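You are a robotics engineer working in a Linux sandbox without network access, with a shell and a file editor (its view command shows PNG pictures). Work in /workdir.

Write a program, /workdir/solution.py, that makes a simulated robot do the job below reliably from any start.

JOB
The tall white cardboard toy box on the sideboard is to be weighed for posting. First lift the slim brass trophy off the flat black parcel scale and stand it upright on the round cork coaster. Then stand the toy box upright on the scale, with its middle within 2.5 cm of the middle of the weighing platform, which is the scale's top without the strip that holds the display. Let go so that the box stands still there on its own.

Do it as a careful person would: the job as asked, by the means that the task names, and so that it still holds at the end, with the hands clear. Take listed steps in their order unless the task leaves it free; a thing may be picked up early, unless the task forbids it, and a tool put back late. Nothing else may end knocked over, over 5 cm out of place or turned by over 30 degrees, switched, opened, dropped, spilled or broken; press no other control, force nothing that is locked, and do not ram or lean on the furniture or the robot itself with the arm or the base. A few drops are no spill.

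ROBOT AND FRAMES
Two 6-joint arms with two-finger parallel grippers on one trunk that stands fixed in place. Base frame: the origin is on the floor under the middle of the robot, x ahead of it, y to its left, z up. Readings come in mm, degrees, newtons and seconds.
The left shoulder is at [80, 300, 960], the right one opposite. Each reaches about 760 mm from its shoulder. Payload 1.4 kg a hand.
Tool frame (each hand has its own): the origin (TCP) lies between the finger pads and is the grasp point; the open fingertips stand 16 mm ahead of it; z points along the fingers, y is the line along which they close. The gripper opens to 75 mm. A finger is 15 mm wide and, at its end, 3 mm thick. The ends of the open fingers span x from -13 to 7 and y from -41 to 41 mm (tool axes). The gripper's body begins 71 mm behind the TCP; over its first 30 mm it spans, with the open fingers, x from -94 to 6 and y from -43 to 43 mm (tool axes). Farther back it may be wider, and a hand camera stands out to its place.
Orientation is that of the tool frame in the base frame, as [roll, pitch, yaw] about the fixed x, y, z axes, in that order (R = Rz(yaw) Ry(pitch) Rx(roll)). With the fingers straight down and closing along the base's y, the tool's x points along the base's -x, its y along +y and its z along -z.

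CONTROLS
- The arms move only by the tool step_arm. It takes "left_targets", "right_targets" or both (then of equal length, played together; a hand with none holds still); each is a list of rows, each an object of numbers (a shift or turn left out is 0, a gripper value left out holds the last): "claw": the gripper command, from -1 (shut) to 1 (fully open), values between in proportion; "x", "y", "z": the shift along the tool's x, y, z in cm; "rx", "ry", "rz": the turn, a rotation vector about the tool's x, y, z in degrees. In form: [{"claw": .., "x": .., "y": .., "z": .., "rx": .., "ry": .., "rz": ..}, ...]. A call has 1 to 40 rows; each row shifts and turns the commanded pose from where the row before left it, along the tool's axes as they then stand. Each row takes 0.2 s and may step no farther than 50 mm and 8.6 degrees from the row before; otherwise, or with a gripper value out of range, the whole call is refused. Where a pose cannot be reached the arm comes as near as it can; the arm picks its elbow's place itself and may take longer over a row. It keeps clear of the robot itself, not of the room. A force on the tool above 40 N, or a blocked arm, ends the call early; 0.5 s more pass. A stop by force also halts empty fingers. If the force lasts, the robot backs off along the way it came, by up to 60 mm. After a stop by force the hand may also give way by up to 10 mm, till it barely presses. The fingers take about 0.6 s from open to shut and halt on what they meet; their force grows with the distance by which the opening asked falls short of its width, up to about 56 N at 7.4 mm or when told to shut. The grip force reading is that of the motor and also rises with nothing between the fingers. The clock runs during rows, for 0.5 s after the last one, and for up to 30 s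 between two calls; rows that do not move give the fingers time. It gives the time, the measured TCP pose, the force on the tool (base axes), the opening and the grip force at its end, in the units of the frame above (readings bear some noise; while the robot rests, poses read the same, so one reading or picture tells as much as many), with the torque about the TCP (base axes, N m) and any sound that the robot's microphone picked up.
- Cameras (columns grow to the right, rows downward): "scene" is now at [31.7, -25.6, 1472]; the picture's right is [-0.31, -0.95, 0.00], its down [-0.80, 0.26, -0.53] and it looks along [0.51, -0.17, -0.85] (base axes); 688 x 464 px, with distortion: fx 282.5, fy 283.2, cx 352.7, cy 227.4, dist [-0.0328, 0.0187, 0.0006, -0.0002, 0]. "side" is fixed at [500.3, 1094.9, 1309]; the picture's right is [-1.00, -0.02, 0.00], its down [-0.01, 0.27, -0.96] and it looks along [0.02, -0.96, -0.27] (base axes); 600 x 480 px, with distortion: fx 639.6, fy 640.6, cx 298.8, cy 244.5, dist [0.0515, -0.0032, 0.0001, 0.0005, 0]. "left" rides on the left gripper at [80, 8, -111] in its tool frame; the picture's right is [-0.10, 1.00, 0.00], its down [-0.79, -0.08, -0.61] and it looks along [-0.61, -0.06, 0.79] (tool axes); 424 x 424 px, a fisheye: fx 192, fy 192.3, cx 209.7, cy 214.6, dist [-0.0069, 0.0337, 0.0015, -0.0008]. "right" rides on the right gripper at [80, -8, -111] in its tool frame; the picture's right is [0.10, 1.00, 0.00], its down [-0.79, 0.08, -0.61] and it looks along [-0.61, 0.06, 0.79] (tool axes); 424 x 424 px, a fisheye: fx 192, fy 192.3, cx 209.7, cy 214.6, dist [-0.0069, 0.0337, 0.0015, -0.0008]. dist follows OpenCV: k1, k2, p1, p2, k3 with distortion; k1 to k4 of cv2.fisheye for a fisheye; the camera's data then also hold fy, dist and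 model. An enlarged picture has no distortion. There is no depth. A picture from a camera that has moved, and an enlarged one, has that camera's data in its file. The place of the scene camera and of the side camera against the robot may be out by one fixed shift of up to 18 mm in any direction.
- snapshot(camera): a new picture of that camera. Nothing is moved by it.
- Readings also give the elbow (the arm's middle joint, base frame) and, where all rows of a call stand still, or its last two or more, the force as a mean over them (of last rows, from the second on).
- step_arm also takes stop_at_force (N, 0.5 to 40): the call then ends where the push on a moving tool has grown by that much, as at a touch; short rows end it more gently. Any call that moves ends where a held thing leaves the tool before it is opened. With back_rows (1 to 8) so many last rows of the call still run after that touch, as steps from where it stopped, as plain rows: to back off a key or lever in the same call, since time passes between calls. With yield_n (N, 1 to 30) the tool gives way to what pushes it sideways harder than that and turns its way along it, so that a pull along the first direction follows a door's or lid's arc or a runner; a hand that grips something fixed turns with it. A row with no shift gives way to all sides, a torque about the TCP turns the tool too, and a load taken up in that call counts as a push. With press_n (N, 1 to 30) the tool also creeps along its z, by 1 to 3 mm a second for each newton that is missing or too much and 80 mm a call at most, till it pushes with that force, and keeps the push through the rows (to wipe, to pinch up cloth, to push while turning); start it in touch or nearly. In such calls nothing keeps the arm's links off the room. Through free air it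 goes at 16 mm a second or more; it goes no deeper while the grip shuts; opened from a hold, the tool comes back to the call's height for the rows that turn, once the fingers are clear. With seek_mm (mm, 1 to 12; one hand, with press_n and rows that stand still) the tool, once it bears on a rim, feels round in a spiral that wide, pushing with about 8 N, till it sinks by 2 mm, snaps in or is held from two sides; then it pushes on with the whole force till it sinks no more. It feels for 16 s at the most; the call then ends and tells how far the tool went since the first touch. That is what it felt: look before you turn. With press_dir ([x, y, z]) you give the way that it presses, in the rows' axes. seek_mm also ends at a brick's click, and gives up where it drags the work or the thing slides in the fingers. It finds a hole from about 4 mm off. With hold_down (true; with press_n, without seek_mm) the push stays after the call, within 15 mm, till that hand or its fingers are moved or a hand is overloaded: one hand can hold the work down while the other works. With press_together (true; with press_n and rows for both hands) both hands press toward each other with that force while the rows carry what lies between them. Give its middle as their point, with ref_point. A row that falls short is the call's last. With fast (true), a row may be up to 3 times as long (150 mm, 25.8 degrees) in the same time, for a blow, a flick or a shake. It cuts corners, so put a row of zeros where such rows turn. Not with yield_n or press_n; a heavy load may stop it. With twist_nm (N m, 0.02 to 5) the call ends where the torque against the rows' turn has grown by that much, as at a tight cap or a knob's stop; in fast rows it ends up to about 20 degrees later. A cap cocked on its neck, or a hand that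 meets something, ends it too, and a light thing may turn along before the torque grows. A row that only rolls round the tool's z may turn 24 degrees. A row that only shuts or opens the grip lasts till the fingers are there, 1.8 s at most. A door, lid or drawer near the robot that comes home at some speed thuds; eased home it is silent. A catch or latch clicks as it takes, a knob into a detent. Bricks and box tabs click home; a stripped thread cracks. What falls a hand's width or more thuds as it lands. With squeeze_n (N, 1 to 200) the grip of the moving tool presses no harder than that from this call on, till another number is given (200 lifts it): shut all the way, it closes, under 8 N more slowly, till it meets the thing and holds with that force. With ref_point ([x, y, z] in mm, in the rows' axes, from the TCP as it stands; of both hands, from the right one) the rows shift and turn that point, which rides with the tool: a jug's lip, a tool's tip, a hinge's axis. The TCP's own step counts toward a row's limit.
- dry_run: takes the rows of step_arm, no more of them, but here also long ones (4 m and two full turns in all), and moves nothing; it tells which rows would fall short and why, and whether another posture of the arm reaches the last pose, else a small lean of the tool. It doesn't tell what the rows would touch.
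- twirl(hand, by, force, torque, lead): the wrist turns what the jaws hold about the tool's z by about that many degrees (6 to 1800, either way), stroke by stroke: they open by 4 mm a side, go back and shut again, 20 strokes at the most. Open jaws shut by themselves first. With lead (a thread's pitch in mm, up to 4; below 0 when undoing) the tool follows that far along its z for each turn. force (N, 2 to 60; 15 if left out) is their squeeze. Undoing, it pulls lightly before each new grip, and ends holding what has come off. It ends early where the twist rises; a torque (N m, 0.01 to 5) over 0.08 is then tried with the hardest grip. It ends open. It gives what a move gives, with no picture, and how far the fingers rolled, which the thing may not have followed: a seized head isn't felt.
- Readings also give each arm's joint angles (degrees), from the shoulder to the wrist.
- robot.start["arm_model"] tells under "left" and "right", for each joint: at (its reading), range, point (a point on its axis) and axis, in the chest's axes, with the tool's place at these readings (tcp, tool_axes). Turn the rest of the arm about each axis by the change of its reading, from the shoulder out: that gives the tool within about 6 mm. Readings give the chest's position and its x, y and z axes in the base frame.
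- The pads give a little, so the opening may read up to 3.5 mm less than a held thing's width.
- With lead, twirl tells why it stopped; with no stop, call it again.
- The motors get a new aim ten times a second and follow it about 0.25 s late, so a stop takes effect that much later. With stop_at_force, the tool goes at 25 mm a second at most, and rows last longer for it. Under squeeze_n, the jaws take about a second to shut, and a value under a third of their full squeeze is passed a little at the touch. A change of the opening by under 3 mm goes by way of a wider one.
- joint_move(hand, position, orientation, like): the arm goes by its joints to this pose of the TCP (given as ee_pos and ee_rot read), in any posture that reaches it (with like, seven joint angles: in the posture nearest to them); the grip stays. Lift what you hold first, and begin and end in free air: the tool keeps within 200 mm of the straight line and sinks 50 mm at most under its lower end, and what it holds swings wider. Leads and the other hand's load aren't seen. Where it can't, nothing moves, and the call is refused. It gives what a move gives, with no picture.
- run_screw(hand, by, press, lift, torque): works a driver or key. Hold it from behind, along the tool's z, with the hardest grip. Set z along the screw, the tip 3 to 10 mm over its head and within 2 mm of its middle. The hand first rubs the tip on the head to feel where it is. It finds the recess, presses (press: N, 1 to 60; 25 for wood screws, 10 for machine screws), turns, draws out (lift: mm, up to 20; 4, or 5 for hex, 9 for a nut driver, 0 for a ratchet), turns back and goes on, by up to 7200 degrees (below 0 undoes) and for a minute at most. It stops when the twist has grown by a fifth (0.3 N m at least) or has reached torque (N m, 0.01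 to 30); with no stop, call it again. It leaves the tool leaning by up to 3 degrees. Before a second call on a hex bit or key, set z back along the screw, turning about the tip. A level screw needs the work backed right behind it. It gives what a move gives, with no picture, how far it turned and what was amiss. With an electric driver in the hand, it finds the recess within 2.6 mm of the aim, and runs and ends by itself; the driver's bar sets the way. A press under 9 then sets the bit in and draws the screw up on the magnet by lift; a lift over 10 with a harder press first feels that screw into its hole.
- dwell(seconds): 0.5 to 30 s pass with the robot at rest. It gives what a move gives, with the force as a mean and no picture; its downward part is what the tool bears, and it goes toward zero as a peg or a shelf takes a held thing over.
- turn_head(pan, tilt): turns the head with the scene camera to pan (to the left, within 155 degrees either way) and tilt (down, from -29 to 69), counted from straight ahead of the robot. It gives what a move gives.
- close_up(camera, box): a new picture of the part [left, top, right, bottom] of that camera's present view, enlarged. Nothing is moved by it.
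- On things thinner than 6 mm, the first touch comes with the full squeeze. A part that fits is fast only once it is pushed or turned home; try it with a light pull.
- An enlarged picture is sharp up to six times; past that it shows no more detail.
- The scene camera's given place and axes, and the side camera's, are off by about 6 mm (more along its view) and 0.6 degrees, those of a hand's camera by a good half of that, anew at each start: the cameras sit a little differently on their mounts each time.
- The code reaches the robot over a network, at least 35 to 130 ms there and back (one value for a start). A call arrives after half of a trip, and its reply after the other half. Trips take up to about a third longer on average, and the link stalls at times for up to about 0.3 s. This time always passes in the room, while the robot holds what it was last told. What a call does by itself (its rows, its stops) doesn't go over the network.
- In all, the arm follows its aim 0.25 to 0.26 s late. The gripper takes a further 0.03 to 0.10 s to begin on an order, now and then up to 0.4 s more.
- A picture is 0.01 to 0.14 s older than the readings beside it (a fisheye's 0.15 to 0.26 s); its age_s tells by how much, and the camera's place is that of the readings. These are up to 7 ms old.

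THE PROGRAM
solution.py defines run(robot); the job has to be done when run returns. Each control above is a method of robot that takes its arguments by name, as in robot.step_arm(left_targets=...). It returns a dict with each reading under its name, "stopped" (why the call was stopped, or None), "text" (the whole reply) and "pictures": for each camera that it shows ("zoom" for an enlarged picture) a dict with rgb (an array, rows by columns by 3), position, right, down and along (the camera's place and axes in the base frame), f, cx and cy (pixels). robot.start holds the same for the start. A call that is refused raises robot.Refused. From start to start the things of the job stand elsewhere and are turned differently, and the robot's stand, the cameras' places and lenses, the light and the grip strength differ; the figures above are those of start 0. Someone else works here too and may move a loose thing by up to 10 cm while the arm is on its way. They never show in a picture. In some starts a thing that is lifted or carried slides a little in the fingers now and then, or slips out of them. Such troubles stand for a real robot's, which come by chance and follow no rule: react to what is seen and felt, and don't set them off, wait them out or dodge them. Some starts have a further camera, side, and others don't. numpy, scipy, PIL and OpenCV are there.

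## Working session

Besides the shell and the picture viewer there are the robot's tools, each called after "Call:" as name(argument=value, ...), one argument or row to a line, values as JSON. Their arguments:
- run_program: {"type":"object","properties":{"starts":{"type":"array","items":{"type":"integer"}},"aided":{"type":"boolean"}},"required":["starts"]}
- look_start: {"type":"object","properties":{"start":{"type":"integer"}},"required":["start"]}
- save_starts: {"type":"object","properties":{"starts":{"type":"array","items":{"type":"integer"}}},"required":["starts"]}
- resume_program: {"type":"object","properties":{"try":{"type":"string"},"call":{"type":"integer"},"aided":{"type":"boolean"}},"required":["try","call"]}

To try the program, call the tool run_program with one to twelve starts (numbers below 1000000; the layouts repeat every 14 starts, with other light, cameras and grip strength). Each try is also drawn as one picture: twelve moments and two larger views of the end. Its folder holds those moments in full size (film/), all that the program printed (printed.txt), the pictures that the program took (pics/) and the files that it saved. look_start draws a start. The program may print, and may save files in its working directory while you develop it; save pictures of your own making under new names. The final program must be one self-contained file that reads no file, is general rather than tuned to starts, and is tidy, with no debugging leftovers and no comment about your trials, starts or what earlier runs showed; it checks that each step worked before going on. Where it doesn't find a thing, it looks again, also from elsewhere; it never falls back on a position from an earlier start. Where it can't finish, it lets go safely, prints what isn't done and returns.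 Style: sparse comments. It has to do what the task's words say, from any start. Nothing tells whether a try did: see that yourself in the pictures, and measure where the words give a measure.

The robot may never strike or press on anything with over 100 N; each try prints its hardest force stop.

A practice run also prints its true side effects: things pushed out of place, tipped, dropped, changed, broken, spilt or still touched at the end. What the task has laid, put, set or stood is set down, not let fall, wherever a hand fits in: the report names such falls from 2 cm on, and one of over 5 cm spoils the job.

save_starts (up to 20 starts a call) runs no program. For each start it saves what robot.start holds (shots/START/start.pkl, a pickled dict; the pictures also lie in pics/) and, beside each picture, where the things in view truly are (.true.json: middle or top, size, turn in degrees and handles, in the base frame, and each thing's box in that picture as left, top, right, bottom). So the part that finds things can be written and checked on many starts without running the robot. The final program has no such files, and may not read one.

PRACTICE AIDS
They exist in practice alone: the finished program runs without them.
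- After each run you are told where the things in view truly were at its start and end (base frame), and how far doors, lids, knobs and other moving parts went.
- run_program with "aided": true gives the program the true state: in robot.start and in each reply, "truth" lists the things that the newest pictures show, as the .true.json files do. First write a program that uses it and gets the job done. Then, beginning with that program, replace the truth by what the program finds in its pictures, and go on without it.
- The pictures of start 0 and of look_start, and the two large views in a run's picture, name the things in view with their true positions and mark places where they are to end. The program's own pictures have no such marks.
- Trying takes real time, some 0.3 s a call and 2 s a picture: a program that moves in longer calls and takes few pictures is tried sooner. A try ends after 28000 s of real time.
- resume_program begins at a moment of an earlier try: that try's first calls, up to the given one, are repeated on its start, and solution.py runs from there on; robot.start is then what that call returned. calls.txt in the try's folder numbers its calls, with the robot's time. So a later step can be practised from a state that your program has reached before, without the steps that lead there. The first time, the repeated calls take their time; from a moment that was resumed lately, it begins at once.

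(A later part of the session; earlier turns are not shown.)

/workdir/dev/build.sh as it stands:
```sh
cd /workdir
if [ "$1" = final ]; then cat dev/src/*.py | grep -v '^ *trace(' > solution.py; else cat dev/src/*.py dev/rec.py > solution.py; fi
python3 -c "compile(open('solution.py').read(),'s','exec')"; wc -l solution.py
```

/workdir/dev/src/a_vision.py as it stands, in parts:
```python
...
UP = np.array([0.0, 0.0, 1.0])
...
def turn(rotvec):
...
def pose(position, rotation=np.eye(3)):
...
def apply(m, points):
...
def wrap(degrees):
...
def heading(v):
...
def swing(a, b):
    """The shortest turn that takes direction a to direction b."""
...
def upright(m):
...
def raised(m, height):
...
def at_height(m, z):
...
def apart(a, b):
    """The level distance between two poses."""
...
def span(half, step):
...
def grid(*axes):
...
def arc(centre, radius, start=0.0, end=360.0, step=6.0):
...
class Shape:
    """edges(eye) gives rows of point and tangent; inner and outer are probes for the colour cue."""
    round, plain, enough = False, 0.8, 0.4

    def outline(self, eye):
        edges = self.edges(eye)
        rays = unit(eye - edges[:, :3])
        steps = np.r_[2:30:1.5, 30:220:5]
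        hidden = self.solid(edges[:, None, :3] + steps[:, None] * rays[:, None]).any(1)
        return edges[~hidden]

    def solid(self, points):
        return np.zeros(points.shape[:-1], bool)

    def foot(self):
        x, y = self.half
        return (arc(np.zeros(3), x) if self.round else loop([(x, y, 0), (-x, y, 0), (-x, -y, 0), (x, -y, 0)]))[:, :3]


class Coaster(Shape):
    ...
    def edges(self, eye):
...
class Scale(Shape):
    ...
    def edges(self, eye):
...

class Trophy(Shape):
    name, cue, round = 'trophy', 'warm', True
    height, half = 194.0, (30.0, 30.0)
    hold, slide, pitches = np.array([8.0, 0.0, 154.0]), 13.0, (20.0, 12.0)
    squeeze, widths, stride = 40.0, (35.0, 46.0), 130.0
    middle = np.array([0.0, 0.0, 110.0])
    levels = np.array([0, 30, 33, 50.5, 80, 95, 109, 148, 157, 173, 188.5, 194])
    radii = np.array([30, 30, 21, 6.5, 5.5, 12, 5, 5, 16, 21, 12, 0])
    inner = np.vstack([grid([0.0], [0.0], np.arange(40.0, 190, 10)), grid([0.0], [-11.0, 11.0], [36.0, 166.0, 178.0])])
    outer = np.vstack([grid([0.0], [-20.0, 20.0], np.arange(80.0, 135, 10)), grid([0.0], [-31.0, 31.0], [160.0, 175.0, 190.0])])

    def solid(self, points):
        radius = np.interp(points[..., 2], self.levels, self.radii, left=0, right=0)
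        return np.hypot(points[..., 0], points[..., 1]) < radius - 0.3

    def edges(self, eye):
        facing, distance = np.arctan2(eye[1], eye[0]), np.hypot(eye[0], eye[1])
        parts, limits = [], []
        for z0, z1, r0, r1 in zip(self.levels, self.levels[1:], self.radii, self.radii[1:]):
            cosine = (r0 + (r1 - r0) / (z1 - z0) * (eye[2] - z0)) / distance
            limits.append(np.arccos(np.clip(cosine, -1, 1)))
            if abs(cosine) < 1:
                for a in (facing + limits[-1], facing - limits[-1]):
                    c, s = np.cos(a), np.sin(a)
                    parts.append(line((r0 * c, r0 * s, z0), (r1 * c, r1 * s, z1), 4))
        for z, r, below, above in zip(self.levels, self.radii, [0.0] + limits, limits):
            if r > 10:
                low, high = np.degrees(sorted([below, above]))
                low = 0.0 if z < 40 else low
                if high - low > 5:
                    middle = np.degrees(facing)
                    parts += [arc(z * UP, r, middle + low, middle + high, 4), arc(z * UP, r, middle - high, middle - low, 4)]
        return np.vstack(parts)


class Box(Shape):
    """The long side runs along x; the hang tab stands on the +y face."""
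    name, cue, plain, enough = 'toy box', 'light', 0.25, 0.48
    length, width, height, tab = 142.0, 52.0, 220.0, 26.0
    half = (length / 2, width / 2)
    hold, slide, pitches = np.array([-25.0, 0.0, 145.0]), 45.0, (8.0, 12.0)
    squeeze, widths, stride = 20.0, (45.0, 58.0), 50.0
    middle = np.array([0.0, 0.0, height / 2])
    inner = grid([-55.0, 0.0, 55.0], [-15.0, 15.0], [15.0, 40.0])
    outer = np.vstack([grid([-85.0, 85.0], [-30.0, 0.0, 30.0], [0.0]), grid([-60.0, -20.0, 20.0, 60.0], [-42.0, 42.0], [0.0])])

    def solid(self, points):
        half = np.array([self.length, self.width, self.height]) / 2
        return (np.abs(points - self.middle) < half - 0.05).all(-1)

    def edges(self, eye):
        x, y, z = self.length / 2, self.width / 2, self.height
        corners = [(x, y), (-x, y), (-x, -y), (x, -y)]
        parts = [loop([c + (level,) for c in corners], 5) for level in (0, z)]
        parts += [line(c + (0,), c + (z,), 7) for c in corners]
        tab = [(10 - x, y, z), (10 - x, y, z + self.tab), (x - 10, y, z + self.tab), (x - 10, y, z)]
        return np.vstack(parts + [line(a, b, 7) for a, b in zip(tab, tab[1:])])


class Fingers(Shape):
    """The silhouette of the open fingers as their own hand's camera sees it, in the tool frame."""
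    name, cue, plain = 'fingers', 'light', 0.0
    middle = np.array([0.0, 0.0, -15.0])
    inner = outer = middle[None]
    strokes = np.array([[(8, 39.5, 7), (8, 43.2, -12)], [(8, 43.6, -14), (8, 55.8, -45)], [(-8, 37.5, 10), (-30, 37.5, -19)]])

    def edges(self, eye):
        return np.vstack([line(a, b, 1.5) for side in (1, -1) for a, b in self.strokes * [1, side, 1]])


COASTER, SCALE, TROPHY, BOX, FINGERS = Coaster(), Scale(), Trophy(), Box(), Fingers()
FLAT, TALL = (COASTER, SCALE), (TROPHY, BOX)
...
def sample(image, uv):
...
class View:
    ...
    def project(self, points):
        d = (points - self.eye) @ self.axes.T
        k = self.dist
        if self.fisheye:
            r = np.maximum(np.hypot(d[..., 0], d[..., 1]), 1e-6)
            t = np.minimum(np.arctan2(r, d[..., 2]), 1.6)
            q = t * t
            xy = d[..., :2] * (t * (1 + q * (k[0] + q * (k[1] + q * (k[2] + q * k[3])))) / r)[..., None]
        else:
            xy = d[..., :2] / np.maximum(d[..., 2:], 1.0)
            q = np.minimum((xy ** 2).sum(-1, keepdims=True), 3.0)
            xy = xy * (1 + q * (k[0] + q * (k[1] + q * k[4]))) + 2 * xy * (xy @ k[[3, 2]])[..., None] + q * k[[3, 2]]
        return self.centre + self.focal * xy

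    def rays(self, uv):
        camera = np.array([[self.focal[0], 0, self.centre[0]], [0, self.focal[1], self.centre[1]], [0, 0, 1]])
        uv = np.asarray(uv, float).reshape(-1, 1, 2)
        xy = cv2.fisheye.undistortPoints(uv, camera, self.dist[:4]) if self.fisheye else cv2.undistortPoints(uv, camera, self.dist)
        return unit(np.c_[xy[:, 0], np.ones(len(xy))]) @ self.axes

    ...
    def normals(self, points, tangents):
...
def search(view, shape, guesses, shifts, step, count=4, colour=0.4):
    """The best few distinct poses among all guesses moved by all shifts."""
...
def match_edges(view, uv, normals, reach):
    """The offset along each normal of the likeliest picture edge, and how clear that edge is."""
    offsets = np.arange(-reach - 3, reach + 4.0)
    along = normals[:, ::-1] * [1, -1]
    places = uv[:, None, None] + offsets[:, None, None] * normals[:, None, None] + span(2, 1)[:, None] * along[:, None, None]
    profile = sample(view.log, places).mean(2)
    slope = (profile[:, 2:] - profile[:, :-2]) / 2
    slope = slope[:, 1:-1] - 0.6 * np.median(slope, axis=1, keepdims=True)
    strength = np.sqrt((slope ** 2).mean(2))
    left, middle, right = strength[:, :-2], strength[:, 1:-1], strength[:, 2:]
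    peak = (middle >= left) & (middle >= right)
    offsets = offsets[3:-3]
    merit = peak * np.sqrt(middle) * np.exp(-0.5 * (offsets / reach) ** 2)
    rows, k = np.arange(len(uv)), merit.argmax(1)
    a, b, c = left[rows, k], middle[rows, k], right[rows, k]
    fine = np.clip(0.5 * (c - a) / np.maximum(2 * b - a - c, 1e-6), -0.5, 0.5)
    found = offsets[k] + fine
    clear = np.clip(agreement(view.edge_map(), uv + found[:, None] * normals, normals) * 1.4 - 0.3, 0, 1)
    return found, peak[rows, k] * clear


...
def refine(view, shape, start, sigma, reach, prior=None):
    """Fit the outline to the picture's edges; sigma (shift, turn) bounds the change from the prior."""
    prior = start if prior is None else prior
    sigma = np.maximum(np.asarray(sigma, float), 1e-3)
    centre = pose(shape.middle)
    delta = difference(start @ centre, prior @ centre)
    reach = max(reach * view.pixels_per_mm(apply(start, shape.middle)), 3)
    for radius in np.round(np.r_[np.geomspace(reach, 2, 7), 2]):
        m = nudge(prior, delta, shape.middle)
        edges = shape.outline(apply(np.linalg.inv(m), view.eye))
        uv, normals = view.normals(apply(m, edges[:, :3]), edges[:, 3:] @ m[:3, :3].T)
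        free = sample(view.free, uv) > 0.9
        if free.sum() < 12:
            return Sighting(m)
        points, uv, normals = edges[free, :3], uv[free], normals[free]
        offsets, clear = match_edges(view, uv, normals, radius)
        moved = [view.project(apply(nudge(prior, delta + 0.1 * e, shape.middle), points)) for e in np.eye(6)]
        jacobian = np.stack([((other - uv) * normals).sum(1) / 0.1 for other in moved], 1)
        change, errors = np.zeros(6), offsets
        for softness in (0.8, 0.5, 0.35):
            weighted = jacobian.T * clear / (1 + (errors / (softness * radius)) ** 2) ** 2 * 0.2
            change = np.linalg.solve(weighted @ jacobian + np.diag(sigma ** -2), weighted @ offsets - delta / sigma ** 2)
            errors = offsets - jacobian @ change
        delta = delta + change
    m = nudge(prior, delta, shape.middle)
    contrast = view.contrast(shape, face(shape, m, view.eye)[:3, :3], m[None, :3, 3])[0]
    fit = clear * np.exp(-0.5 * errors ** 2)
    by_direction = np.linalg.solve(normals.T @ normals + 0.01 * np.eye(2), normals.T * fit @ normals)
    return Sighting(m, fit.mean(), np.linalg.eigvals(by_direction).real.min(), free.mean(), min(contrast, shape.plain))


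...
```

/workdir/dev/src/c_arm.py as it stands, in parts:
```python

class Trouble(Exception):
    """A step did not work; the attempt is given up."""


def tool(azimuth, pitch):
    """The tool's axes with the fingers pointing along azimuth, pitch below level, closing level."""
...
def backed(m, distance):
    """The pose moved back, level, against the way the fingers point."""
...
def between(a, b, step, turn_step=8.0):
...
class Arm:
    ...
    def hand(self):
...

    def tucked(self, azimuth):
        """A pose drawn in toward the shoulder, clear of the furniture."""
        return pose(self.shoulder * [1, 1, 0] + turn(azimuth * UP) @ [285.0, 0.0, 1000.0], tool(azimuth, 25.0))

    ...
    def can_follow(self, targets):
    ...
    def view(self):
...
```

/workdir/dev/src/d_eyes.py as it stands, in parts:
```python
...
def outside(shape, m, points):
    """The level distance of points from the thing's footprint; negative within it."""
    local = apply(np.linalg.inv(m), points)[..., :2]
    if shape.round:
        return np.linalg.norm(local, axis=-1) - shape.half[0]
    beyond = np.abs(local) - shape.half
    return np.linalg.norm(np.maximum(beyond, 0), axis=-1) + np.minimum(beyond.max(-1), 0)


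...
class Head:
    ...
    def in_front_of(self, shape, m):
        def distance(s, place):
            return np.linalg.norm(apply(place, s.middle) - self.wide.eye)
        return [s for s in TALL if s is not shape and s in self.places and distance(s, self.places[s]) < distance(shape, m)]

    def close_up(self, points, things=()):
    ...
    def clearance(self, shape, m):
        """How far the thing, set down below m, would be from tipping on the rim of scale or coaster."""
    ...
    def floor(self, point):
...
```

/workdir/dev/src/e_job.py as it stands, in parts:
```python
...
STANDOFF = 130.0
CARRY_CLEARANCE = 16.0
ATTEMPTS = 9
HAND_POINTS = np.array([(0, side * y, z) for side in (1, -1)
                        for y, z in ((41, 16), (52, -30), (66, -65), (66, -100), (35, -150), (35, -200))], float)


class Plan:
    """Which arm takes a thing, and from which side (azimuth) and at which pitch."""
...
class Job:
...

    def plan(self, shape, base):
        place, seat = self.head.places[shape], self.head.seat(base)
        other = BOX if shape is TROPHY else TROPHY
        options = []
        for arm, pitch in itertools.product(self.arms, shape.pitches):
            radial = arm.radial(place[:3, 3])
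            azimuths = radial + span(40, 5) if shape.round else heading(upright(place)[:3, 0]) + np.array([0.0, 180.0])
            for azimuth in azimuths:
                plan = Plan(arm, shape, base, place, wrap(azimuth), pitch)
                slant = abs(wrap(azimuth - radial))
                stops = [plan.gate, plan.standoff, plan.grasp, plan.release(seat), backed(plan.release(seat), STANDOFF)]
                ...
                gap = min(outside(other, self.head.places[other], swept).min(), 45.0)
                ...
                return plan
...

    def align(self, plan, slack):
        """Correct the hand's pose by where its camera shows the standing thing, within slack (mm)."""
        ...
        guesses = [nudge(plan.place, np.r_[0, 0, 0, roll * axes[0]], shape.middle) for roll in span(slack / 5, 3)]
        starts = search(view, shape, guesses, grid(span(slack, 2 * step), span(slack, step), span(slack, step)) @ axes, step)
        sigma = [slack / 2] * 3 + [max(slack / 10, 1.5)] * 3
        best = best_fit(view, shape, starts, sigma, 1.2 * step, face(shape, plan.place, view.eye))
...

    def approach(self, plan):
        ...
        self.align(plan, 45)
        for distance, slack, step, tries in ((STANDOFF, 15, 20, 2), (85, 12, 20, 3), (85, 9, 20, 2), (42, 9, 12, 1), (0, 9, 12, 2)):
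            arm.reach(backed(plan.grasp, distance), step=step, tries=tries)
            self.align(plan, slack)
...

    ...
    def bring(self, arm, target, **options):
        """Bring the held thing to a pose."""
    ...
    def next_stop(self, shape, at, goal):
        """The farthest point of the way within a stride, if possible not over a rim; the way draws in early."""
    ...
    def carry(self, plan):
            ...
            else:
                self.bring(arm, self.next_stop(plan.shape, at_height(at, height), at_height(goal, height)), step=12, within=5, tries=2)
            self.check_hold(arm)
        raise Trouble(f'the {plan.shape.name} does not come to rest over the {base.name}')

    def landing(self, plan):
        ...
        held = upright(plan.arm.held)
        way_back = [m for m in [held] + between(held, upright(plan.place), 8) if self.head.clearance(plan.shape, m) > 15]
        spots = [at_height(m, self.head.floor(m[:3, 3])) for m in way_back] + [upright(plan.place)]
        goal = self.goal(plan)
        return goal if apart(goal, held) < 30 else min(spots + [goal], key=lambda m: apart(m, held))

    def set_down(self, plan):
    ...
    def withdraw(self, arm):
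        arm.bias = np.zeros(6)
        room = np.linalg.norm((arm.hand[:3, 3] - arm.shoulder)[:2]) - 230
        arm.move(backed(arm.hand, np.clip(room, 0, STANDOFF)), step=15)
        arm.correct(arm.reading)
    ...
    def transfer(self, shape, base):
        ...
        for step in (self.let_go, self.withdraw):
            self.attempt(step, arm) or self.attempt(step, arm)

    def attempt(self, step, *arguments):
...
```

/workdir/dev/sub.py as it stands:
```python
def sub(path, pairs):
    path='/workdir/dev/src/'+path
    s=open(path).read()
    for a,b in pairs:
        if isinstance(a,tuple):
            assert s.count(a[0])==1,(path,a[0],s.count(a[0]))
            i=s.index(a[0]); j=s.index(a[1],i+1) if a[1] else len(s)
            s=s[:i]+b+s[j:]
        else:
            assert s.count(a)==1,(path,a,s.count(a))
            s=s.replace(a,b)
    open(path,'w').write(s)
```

```bash
cd /workdir; cat > /tmp/e.py <<'EOF'
import sys; sys.path.insert(0,'/workdir/dev')
from sub import sub
sub('a_vision.py',[
('''    """edges(eye) gives rows of point and tangent; inner and outer are probes for the colour cue."""
''','''    """edges(eye) gives rows of point and tangent. inner and outer are probes for the colour cue, which
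    counts up to plain; enough is the share of the outline that a picture must bear out."""
'''),
("""np.arange(80.0, 135, 10)), grid([0.0], [-31.0""","""np.arange(80.0, 135, 10)),
                       grid([0.0], [-31.0"""),
("""                    parts += [arc(z * UP, r, middle + low, middle + high, 4), arc(z * UP, r, middle - high, middle - low, 4)]
""","""                    parts += [arc(z * UP, r, middle + a, middle + b, 4) for a, b in ((low, high), (-high, -low))]
"""),
("""[-30.0, 0.0, 30.0], [0.0]), grid([-60.0""","""[-30.0, 0.0, 30.0], [0.0]),
                       grid([-60.0"""),
("""(8, 55.8, -45)], [(-8, 37.5, 10)""","""(8, 55.8, -45)],
                        [(-8, 37.5, 10)"""),
("""        xy = cv2.fisheye.undistortPoints(uv, camera, self.dist[:4]) if self.fisheye else cv2.undistortPoints(uv, camera, self.dist)
""","""        if self.fisheye:
            xy = cv2.fisheye.undistortPoints(uv, camera, self.dist[:4])
        else:
            xy = cv2.undistortPoints(uv, camera, self.dist)
"""),
("""    places = uv[:, None, None] + offsets[:, None, None] * normals[:, None, None] + span(2, 1)[:, None] * along[:, None, None]
    profile = sample(view.log, places).mean(2)
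""","""    across = uv[:, None] + offsets[:, None] * normals[:, None]
    profile = sample(view.log, across[:, :, None] + span(2, 1)[:, None] * along[:, None, None]).mean(2)
"""),
("""            change = np.linalg.solve(weighted @ jacobian + np.diag(sigma ** -2), weighted @ offsets - delta / sigma ** 2)
""","""            change = np.linalg.solve(weighted @ jacobian + np.diag(stiffness), weighted @ offsets - stiffness * delta)
"""),
("""    sigma = np.maximum(np.asarray(sigma, float), 1e-3)
""","""    stiffness = np.asarray(sigma, float) ** -2
"""),
("""class Trophy(Shape):
""",'''class Trophy(Shape):
    """A body of revolution, taken by the ball at its top."""
'''),
])
sub('c_arm.py',[
("""

class Trouble(Exception):""","""

# ---------------------------------------------------------------- the arms

class Trouble(Exception):"""),
])
sub('d_eyes.py',[
("""        return [s for s in TALL if s is not shape and s in self.places and distance(s, self.places[s]) < distance(shape, m)]
""","""        others = [s for s in TALL if s is not shape and s in self.places]
        return [s for s in others if distance(s, self.places[s]) < distance(shape, m)]
"""),
])
sub('e_job.py',[
("""ATTEMPTS = 9
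""","""ATTEMPTS = 9
# Distance from the grasp, step of the move, tries to get there, slack of the look that follows.
APPROACH = ((STANDOFF, 20, 2, 15), (85, 20, 3, 12), (85, 20, 2, 9), (42, 12, 1, 9), (0, 12, 2, 9))
"""),
("""        if shape.round:
            place = pose(place[:3, 3], swing(UP, place[:3, 2]) @ turn(azimuth * UP))
        self.place = place
        self.grasp = pose(place[:3, 3], swing(UP, place[:3, 2])) @ pose(turn(azimuth * UP) @ shape.hold, tool(azimuth, pitch))
""","""        facing = pose(place[:3, 3], swing(UP, place[:3, 2]) @ turn(azimuth * UP))
        self.place = facing if shape.round else place
        self.grasp = facing @ pose(shape.hold, tool(0.0, pitch))
"""),
(("    def plan(self, shape, base):","    def align("),
'''    def options(self, shape, base):
        """Plans whose hand stays clear of the other tall thing, each with its cost and its stops."""
        place, seat = self.head.places[shape], self.head.seat(base)
        other = BOX if shape is TROPHY else TROPHY
        for arm, pitch in itertools.product(self.arms, shape.pitches):
            radial = arm.radial(place[:3, 3])
            stretch = arm.stretch(place[:3, 3]) + 0.2 * arm.stretch(seat)
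            azimuths = radial + span(40, 5) if shape.round else heading(upright(place)[:3, 0]) + np.array([0.0, 180.0])
            for azimuth in azimuths:
                plan = Plan(arm, shape, base, place, wrap(azimuth), pitch)
                release, slant = plan.release(seat), abs(wrap(azimuth - radial))
                stops = [plan.gate, plan.standoff, plan.grasp, release, backed(release, STANDOFF)]
                way = [m for a, b in zip(stops, stops[1:]) for m in between(a, b, 20)]
                gap = min(outside(other, self.head.places[other], apply(m, HAND_POINTS)).min() for m in way)
                awkward = 1.5 * slant + 10 * abs(pitch - shape.pitches[0]) + 90 * sum(map(plan.resembles, self.failed))
                if gap > 8 and slant < 80:
                    yield stretch + awkward - 6 * min(gap, 45), plan, stops

    def plan(self, shape, base):
        for _, plan, stops in sorted(self.options(shape, base), key=lambda option: option[0]):
            if plan.arm.can_follow(stops[:3] + [raised(m, 50) for m in stops[2:4]] + stops[3:]):
                return plan
        raise Trouble(f'no hand can take the {shape.name} to the {base.name}')

'''),
("""        starts = search(view, shape, guesses, grid(span(slack, 2 * step), span(slack, step), span(slack, step)) @ axes, step)
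""","""        shifts = grid(span(slack, 2 * step), span(slack, step), span(slack, step)) @ axes
        starts = search(view, shape, guesses, shifts, step)
"""),
("""        for distance, slack, step, tries in ((STANDOFF, 15, 20, 2), (85, 12, 20, 3), (85, 9, 20, 2), (42, 9, 12, 1), (0, 9, 12, 2)):
""","""        for distance, step, tries, slack in APPROACH:
"""),
("""                self.bring(arm, self.next_stop(plan.shape, at_height(at, height), at_height(goal, height)), step=12, within=5, tries=2)
""","""                stop = self.next_stop(plan.shape, at_height(at, height), at_height(goal, height))
                self.bring(arm, stop, step=12, within=5, tries=2)
"""),
("""        way_back = [m for m in [held] + between(held, upright(plan.place), 8) if self.head.clearance(plan.shape, m) > 15]
        spots = [at_height(m, self.head.floor(m[:3, 3])) for m in way_back] + [upright(plan.place)]
        goal = self.goal(plan)
        return goal if apart(goal, held) < 30 else min(spots + [goal], key=lambda m: apart(m, held))
""","""        start, goal = upright(plan.place), self.goal(plan)
        clear = [m for m in [held] + between(held, start, 8) if self.head.clearance(plan.shape, m) > 15]
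        spots = [at_height(m, self.head.floor(m[:3, 3])) for m in clear] + [start, goal]
        return goal if apart(goal, held) < 30 else min(spots, key=lambda m: apart(m, held))
"""),
("""        room = np.linalg.norm((arm.hand[:3, 3] - arm.shoulder)[:2]) - 230
""","""        room = arm.stretch(arm.hand[:3, 3]) - 230
"""),
("""            self.attempt(step, arm) or self.attempt(step, arm)
""","""            if not self.attempt(step, arm):
                self.attempt(step, arm)
"""),
])
sub('c_arm.py',[
("""    def tucked(self, azimuth):""","""    def stretch(self, point):
        return np.linalg.norm((point - self.shoulder)[:2])

    def tucked(self, azimuth):"""),
])
EOF
python3 /tmp/e.py; sh dev/build.sh final; awk 'length>120 {print NR": "$0}' solution.py; sed -n '/^# -* the head camera/,$p' solution.py
```

```text
1083 solution.py
# ---------------------------------------------------------------- the head camera

AREA = grid(np.arange(360.0, 830, 7), span(490, 7), [0.0])
GAZES = [(-8, 47), (-25, 42), (12, 42), (-8, 58)]
OVERHANG = 14.0
HOLD_SIGMA = [6, 6, 5, 2, 2, 3]
LEANS = [turn(a * UP) @ [tilt, 0.0, 0.0] for tilt in (5, 10, 15) for a in range(0, 360, 30)]


def outside(shape, m, points):
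    """The level distance of points from the thing's footprint; negative within it."""
    local = apply(np.linalg.inv(m), points)[..., :2]
    if shape.round:
        return np.linalg.norm(local, axis=-1) - shape.half[0]
    beyond = np.abs(local) - shape.half
    return np.linalg.norm(np.maximum(beyond, 0), axis=-1) + np.minimum(beyond.max(-1), 0)


def meets(shape, m, eye, rays):
    """Which rays pass through the thing."""
    middle = apply(m, shape.middle)
    met = near_link(eye, rays, m[:3, 3], apply(m, shape.height * UP), np.linalg.norm(shape.half) + 10)
    local = np.linalg.inv(m)
    depths = np.linalg.norm(middle - eye) + span(140, 4)
    met[met] = shape.solid(apply(local, eye) + depths[:, None] * (rays[met] @ local[:3, :3].T)[:, None]).any(1)
    return met


class Head:
    """Keeps where each thing is, in the head camera's frame; level is the sideboard's top."""

    def __init__(self, robot, arms):
        self.robot, self.arms = robot, arms
        self.places = {}
        self.level = self.wide = None

    def gaze(self, pan, tilt):
        self.robot.turn_head(pan=pan, tilt=tilt)
        self.robot.dwell(seconds=0.5)
        self.wide = View(self.robot.snapshot(camera='scene')['pictures']['scene'])

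    def hider(self, things=()):
        def hides(eye, rays):
            masks = [arm.hides_from_afar(eye, rays) for arm in self.arms]
            return np.any(masks + [meets(s, self.places[s], eye, rays) for s in things], axis=0)
        return hides

    def in_front_of(self, shape, m):
        def distance(s, place):
            return np.linalg.norm(apply(place, s.middle) - self.wide.eye)
        others = [s for s in TALL if s is not shape and s in self.places]
        return [s for s in others if distance(s, self.places[s]) < distance(shape, m)]

    def close_up(self, points, things=()):
        uv = self.wide.project(points)
        low = np.clip(uv.min(0), 0, self.wide.size - 60)
        high = np.clip(uv.max(0), low + 60, self.wide.size)
        reply = self.robot.close_up(camera='scene', box=[int(v) for v in (*low, *high)])
        return View(reply['pictures']['zoom'], self.hider(things))

    def zoom(self, shape, m, around=35.0, below=10.0):
        corners = grid(*[(-h - around, h + around) for h in shape.half], (-below, shape.height + 35))
        return self.close_up(apply(m, corners), self.in_front_of(shape, m))

    def inspect(self, shape, guess, leaning=False):
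        """The best fit of the standing thing near the guess, in a close-up."""
        view = self.zoom(shape, guess)
        guesses = [nudge(upright(guess), np.r_[0, 0, 0, tilt], shape.middle) for tilt in LEANS] if leaning else [guess]
        starts = search(view, shape, guesses, grid(span(30, 3), span(30, 3), [0.0]), 3, count=3)
        if leaning:
            best = best_fit(view, shape, starts, [15, 15, 4, 3, 3, 10], 5)
        else:
            sigma = [25, 25, 25 if self.level is None else 8, 0.7, 0.7, 10]
            best = best_fit(view, shape, starts, sigma, 5, face(shape, guess, view.eye))
        return best

    def candidates(self, shape, area, arm=None):
        """The likeliest places within the area, as the head or that arm's camera shows them."""
        levels = np.arange(700.0, 1000, 45) if self.level is None else [self.level + 9 * (shape in TALL)]
        yaws = [0.0] if shape.round else np.arange(-90.0, 90, 12) if shape is BOX else np.arange(-180.0, 180, 9)
        low, high = area.min(0) - max(shape.half), area.max(0) + max(shape.half)
        corners = grid((low[0], high[0]), (low[1], high[1]), np.mean(levels) + np.array([0.0, shape.height]))
        view = arm.glance() if arm else self.close_up(corners)
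        starts = search(view, shape, [pose(z * UP, turn(yaw * UP)) for z in levels for yaw in yaws], area, 7, count=12)
        if shape is BOX:
            starts += [m @ pose(np.zeros(3), turn(180 * UP)) for m in starts]
        sigma = [25, 25, 40 if self.level is None else 8, 0.1, 0.1, 10]
        fits = sorted((refine(view, shape, m, sigma, 10) for m in starts), key=Sighting.merit, reverse=True)
        return distinct(shape, [fit.pose for fit in fits], 15, 3)

    def sightings(self, shape, area, arms):
        if shape in self.places:
            yield self.inspect(shape, self.places[shape])
        for arm in [None, *arms]:
            guesses = self.candidates(shape, area, arm)
            for leaning, guess in itertools.product([False, True] if shape in TALL else [False], guesses):
                yield self.inspect(shape, guess, leaning)

    def find(self, shape, area=AREA, arms=()):
        """Look for a standing thing where it was last seen, then all over the area, then from the arms."""
        for fit in self.sightings(shape, area, arms):
            if fit.pins_down(shape) and fit.seen > 0.3 and fit.contrast > 0.15:
                self.places[shape] = self.grounded(shape, fit.pose)
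                return True
        return False

    def has_moved(self, shape):
        """Whether the thing's place is in plain view and the thing is no longer there."""
        place = self.places[shape]
        view = self.zoom(shape, place)
        fit = refine(view, shape, place, [6, 6, 6, 1, 1, 3], 5)
        return fit.seen > 0.45 and (not fit.pins_down(shape) or apart(self.grounded(shape, fit.pose), place) > 8)

    def follow(self, shape):
        """Renew the place of a thing that may have been moved a little."""
        near = np.linalg.norm(AREA[:, :2] - self.places[shape][:2, 3], axis=1) < 140
        if self.has_moved(shape) and not self.find(shape, AREA[near]):
            raise Trouble(f'the {shape.name} is out of sight')

    def locate_held(self, shape, guess):
        """The best fit of a held thing, whose height and tilt are known, well around the guess."""
        view = self.zoom(shape, guess, around=80.0)
        starts = search(view, shape, [guess], grid(span(72, 4), span(72, 4), [0.0]), 4, colour=0)
        best = best_fit(view, shape, starts, HOLD_SIGMA, 6)
        return best

    def grounded(self, shape, m):
        """The pose slid along the line of sight onto whatever the thing stands on."""
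        if lean(m) > 4:
            return m
        if self.level is None:
            self.level = m[2, 3]
        height = self.floor(m[:3, 3]) if shape in TALL else self.level
        sight = apply(m, shape.middle) - self.wide.eye
        return upright(pose(m[:3, 3] + sight * (height - m[2, 3]) / sight[2], m[:3, :3]))

    def survey(self):
        """Find all four things in one gaze; if one doesn't show, turn the head, at last ask the hands too."""
        looks = [(gaze, ()) for gaze in ([None] if self.wide else []) + GAZES] + [(GAZES[0], self.arms)]
        for gaze, arms in looks:
            if gaze:
                self.gaze(*gaze)
            missing = next((shape for shape in FLAT + TALL if not self.find(shape, arms=arms)), None)
            if missing is None:
                return
        raise Trouble(f'cannot see the {missing.name} standing on the sideboard')

    def clearance(self, shape, m):
        """How far the thing, set down below m, would be from tipping on the rim of scale or coaster."""
        foot = apply(upright(m), shape.foot())
        depths = [outside(base, self.places[base], foot) for base in FLAT]
        return min(max(d.min(), OVERHANG - d.max()) for d in depths)

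    def floor(self, point):
        return self.level + sum(s.height for s in FLAT if s in self.places and outside(s, self.places[s], point) < 0)

    def seat(self, base):
        return apply(self.places[base], base.seat)


# ---------------------------------------------------------------- the job

STEPS = ((TROPHY, COASTER), (BOX, SCALE))
TOLERANCE = 14.0
STANDOFF = 130.0
CARRY_CLEARANCE = 16.0
ATTEMPTS = 9
# Distance from the grasp, step of the move, tries to get there, slack of the look that follows.
APPROACH = ((STANDOFF, 20, 2, 15), (85, 20, 3, 12), (85, 20, 2, 9), (42, 12, 1, 9), (0, 12, 2, 9))
HAND_POINTS = np.array([(0, side * y, z) for side in (1, -1)
                        for y, z in ((41, 16), (52, -30), (66, -65), (66, -100), (35, -150), (35, -200))], float)


class Plan:
    """Which arm takes a thing, and from which side (azimuth) and at which pitch."""

    def __init__(self, arm, shape, base, place, azimuth, pitch):
        self.arm, self.shape, self.base, self.azimuth, self.pitch = arm, shape, base, azimuth, pitch
        facing = pose(place[:3, 3], swing(UP, place[:3, 2]) @ turn(azimuth * UP))
        self.place = facing if shape.round else place
        self.grasp = facing @ pose(shape.hold, tool(0.0, pitch))
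        self.standoff = backed(self.grasp, STANDOFF)
        self.gate = arm.tucked(arm.radial(self.standoff[:3, 3]))

    def placed(self, seat):
        """The thing's pose on seat, turned so that the hand comes straight from the shoulder."""
        return pose(seat, turn(wrap(self.arm.radial(seat) - self.azimuth) * UP) @ upright(self.place)[:3, :3])

    def release(self, seat):
        return self.placed(seat) @ np.linalg.inv(self.place) @ self.grasp

    def resembles(self, other):
        return ((self.arm, self.shape, self.pitch) == (other.arm, other.shape, other.pitch)
                and abs(wrap(self.azimuth - other.azimuth)) < 12 and apart(self.place, other.place) < 8)


class Job:
    def __init__(self, robot):
        self.robot = robot
        self.arms = [Arm(robot, 'right'), Arm(robot, 'left')]
        self.head = Head(robot, self.arms)
        self.failed = []

    def get_ready(self):
        for arm in self.arms:
            drawn_back = raised(arm.hand, 15)
            drawn_back[0, 3] = min(drawn_back[0, 3], 290.0)
            arm.move(drawn_back, arm.resting())

    def options(self, shape, base):
        """Plans whose hand stays clear of the other tall thing, each with its cost and its stops."""
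        place, seat = self.head.places[shape], self.head.seat(base)
        other = BOX if shape is TROPHY else TROPHY
        for arm, pitch in itertools.product(self.arms, shape.pitches):
            radial = arm.radial(place[:3, 3])
            stretch = arm.stretch(place[:3, 3]) + 0.2 * arm.stretch(seat)
            azimuths = radial + span(40, 5) if shape.round else heading(upright(place)[:3, 0]) + np.array([0.0, 180.0])
            for azimuth in azimuths:
                plan = Plan(arm, shape, base, place, wrap(azimuth), pitch)
                release, slant = plan.release(seat), abs(wrap(azimuth - radial))
                stops = [plan.gate, plan.standoff, plan.grasp, release, backed(release, STANDOFF)]
                way = [m for a, b in zip(stops, stops[1:]) for m in between(a, b, 20)]
                gap = min(outside(other, self.head.places[other], apply(m, HAND_POINTS)).min() for m in way)
                awkward = 1.5 * slant + 10 * abs(pitch - shape.pitches[0]) + 90 * sum(map(plan.resembles, self.failed))
                if gap > 8 and slant < 80:
                    yield stretch + awkward - 6 * min(gap, 45), plan, stops

    def plan(self, shape, base):
        for _, plan, stops in sorted(self.options(shape, base), key=lambda option: option[0]):
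            if plan.arm.can_follow(stops[:3] + [raised(m, 50) for m in stops[2:4]] + stops[3:]):
                return plan
        raise Trouble(f'no hand can take the {shape.name} to the {base.name}')

    def align(self, plan, slack):
        """Correct the hand's pose by where its camera shows the standing thing, within slack (mm)."""
        arm, shape, view = plan.arm, plan.shape, plan.arm.view()
        axes = arm.level_axes()
        step = 5 if slack > 20 else 3
        guesses = [nudge(plan.place, np.r_[0, 0, 0, roll * axes[0]], shape.middle) for roll in span(slack / 5, 3)]
        shifts = grid(span(slack, 2 * step), span(slack, step), span(slack, step)) @ axes
        starts = search(view, shape, guesses, shifts, step)
        sigma = [slack / 2] * 3 + [max(slack / 10, 1.5)] * 3
        best = best_fit(view, shape, starts, sigma, 1.2 * step, face(shape, plan.place, view.eye))
        if not best.shows(shape):
            raise Trouble(f'the {shape.name} is not where the hand expects it')
        arm.correct(plan.place @ np.linalg.inv(unspun(shape, best.pose, plan.place)) @ arm.hand)
        if self.head.has_moved(shape):
            raise Trouble(f'the {shape.name} has been moved')

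    def approach(self, plan):
        arm, shape = plan.arm, plan.shape
        arm.move(plan.gate, plan.standoff)
        self.align(plan, 45)
        for distance, step, tries, slack in APPROACH:
            arm.reach(backed(plan.grasp, distance), step=step, tries=tries)
            self.align(plan, slack)
        if arm.reach(plan.grasp, step=12, within=3.5, tries=6) > 7:
            raise Trouble(f'the fingers do not get round the {shape.name}')

    def grasp(self, plan):
        arm = plan.arm
        arm.jaws(0, squeeze_n=plan.shape.squeeze)
        arm.load, arm.grip, arm.unloaded_bias = plan.shape, np.linalg.inv(arm.hand) @ plan.place, arm.bias
        arm.check_width()
        self.check_hold(arm)

    def check_hold(self, arm):
        """Renew how the thing sits in the fingers (hand camera) and where it is (head camera)."""
        shape, held, axes = arm.load, arm.held, arm.level_axes()
        views = arm.view(), self.head.zoom(shape, held, below=60.0)
        guesses = [nudge(held, np.r_[0, 0, 0, tilt * axes[1]], shape.hold) for tilt in span(20, 4)]
        drops = np.arange(-75.0, 20, 3)
        starts = ([held] + search(views[0], shape, guesses, grid(span(16, 4), [0.0], drops) @ axes, 3, 2, colour=0)
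                  + search(views[1], shape, guesses, grid(span(8, 4), span(15, 3), drops) @ axes, 3, 3, colour=0))
        pairs = [[refine(view, shape, m, HOLD_SIGMA, 6) for view in views] for m in starts]
        evidence = [sum(fit.support * np.sqrt(fit.seen) for fit in pair) for pair in pairs]
        near, far = pairs[np.argmax(evidence) if max(evidence) > evidence[0] + 0.05 else 0]
        if near.shows(shape) and not far.pins_down(shape):
            far = self.head.locate_held(shape, near.pose)
        fits = ((near, near.shows(shape)), (far, far.pins_down(shape)))
        poses = [unspun(shape, fit.pose, held) for fit, good in fits if good]
        if not poses:
            raise Trouble(f'the {shape.name} is not where it should be in the hand')
        arm.grip = np.linalg.inv(arm.hand) @ poses[0]
        arm.correct(poses[-1] @ np.linalg.inv(arm.grip))
        self.head.places[shape] = arm.held
        if np.linalg.inv(arm.grip)[2, 3] > shape.hold[2] + shape.slide:
            raise Trouble(f'the {shape.name} has slid too far in the fingers')

    def bring(self, arm, target, **options):
        """Bring the held thing to a pose."""
        arm.reach(target @ np.linalg.inv(arm.grip), **options)

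    def goal(self, plan):
        return plan.placed(self.head.seat(plan.base))

    def carry_height(self):
        return self.head.level + SCALE.height + CARRY_CLEARANCE

    def next_stop(self, shape, at, goal):
        """The farthest point of the way within a stride, if possible not over a rim; the way draws in early."""
        way = between(at, goal, 8)
        for m in way:
            m[0, 3] = min(m[0, 3], max(goal[0, 3], at[0, 3] + 1.4 * (m[0, 3] - at[0, 3])))
        near = [m for m in way if apart(m, at) <= shape.stride]
        clear = [m for m in near if apart(m, at) > shape.stride / 2 and self.head.clearance(shape, m) > 6]
        return goal if len(near) == len(way) else (clear or near)[-1]

    def carry(self, plan):
        """Take the thing, low and upright, to just above its seat, looking at both after each stretch."""
        arm, base, height = plan.arm, plan.base, self.carry_height()
        for _ in range(30):
            self.head.follow(base)
            at, goal = arm.held, self.goal(plan)
            above = at[2, 3] - goal[2, 3]
            if apart(at, goal) < 5 and above < 14 and lean(at) < 2.5:
                return
            if apart(at, goal) < 12 and above > 4:
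                self.bring(arm, raised(goal, 9), step=6, tries=2)
            elif at[2, 3] < height - 7 or lean(at) > 5:
                self.bring(arm, at_height(upright(at), min(height, at[2, 3] + 20)), step=8, within=5, tries=3)
            else:
                stop = self.next_stop(plan.shape, at_height(at, height), at_height(goal, height))
                self.bring(arm, stop, step=12, within=5, tries=2)
            self.check_hold(arm)
        raise Trouble(f'the {plan.shape.name} does not come to rest over the {base.name}')

    def landing(self, plan):
        """The nearest level place for the held thing: its seat, or a spot on the way back."""
        held = upright(plan.arm.held)
        start, goal = upright(plan.place), self.goal(plan)
        clear = [m for m in [held] + between(held, start, 8) if self.head.clearance(plan.shape, m) > 15]
        spots = [at_height(m, self.head.floor(m[:3, 3])) for m in clear] + [start, goal]
        return goal if apart(goal, held) < 30 else min(spots, key=lambda m: apart(m, held))

    def set_down(self, plan):
        """Lower the held thing until the hand stops sinking and no longer carries it."""
        arm, spot = plan.arm, self.landing(plan)
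        if apart(arm.held, spot) > 12 or lean(arm.held) > 4:
            for stop in (upright(arm.held), spot):
                self.bring(arm, at_height(stop, self.carry_height()), step=10, within=5)
        hand = raised(spot, -3) @ np.linalg.inv(arm.grip)
        arm.move(hand, step=4)
        arm.bias = arm.unloaded_bias
        for _ in range(16):
            before = arm.hand[2, 3]
            arm.move(hand, step=4)
            if before - arm.hand[2, 3] < 1.5 and arm.hand[2, 3] - hand[2, 3] > 6:
                self.head.places[plan.shape] = spot
                return
            hand = raised(hand, -5)
        raise Trouble(f'the {plan.shape.name} finds no footing')

    def let_go(self, arm):
        arm.load = None
        if arm.width < 70:
            arm.jaws(arm.width + 10)
            arm.jaws(75)

    def withdraw(self, arm):
        arm.bias = np.zeros(6)
        room = arm.stretch(arm.hand[:3, 3]) - 230
        arm.move(backed(arm.hand, np.clip(room, 0, STANDOFF)), step=15)
        arm.correct(arm.reading)
        arm.move(arm.tucked(arm.radial(arm.hand[:3, 3])), arm.resting())

    def transfer(self, shape, base):
        plan = self.plan(shape, base)
        arm = plan.arm
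        if self.attempt(self.approach, plan) and self.attempt(self.grasp, plan):
            self.attempt(self.carry, plan)
        else:
            self.failed.append(plan)
        for _ in range(2):
            if not arm.load or self.attempt(self.set_down, plan):
                break
        for step in (self.let_go, self.withdraw):
            if not self.attempt(step, arm):
                self.attempt(step, arm)

    def attempt(self, step, *arguments):
        try:
            step(*arguments)
        except (Trouble, self.robot.Refused) as trouble:
            print(f'Trouble: {trouble}')
            return False
        return True

    def is_done(self, shape, base):
        place = self.head.places[shape]
        return apart(place, pose(self.head.seat(base))) < TOLERANCE and lean(place) < 4

    def do(self):
        """Work until a look with the hands clear shows both steps done; gives those that are not."""
        self.attempt(self.get_ready)
        for _ in range(ATTEMPTS):
            if not self.attempt(self.head.survey):
                break
            left = [step for step in STEPS if not self.is_done(*step)]
            if not left:
                return []
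            self.attempt(self.transfer, *left[0])
        return [step for step in STEPS if not (all(map(self.head.find, step)) and self.is_done(*step))]


def run(robot):
    left = Job(robot).do()
    for shape, base in left:
        print(f'Not done: the {shape.name} is not seen standing in the middle of the {base.name}.')
    if not left:
        print('Done: the trophy stands on the coaster and the toy box on the scale.')
```

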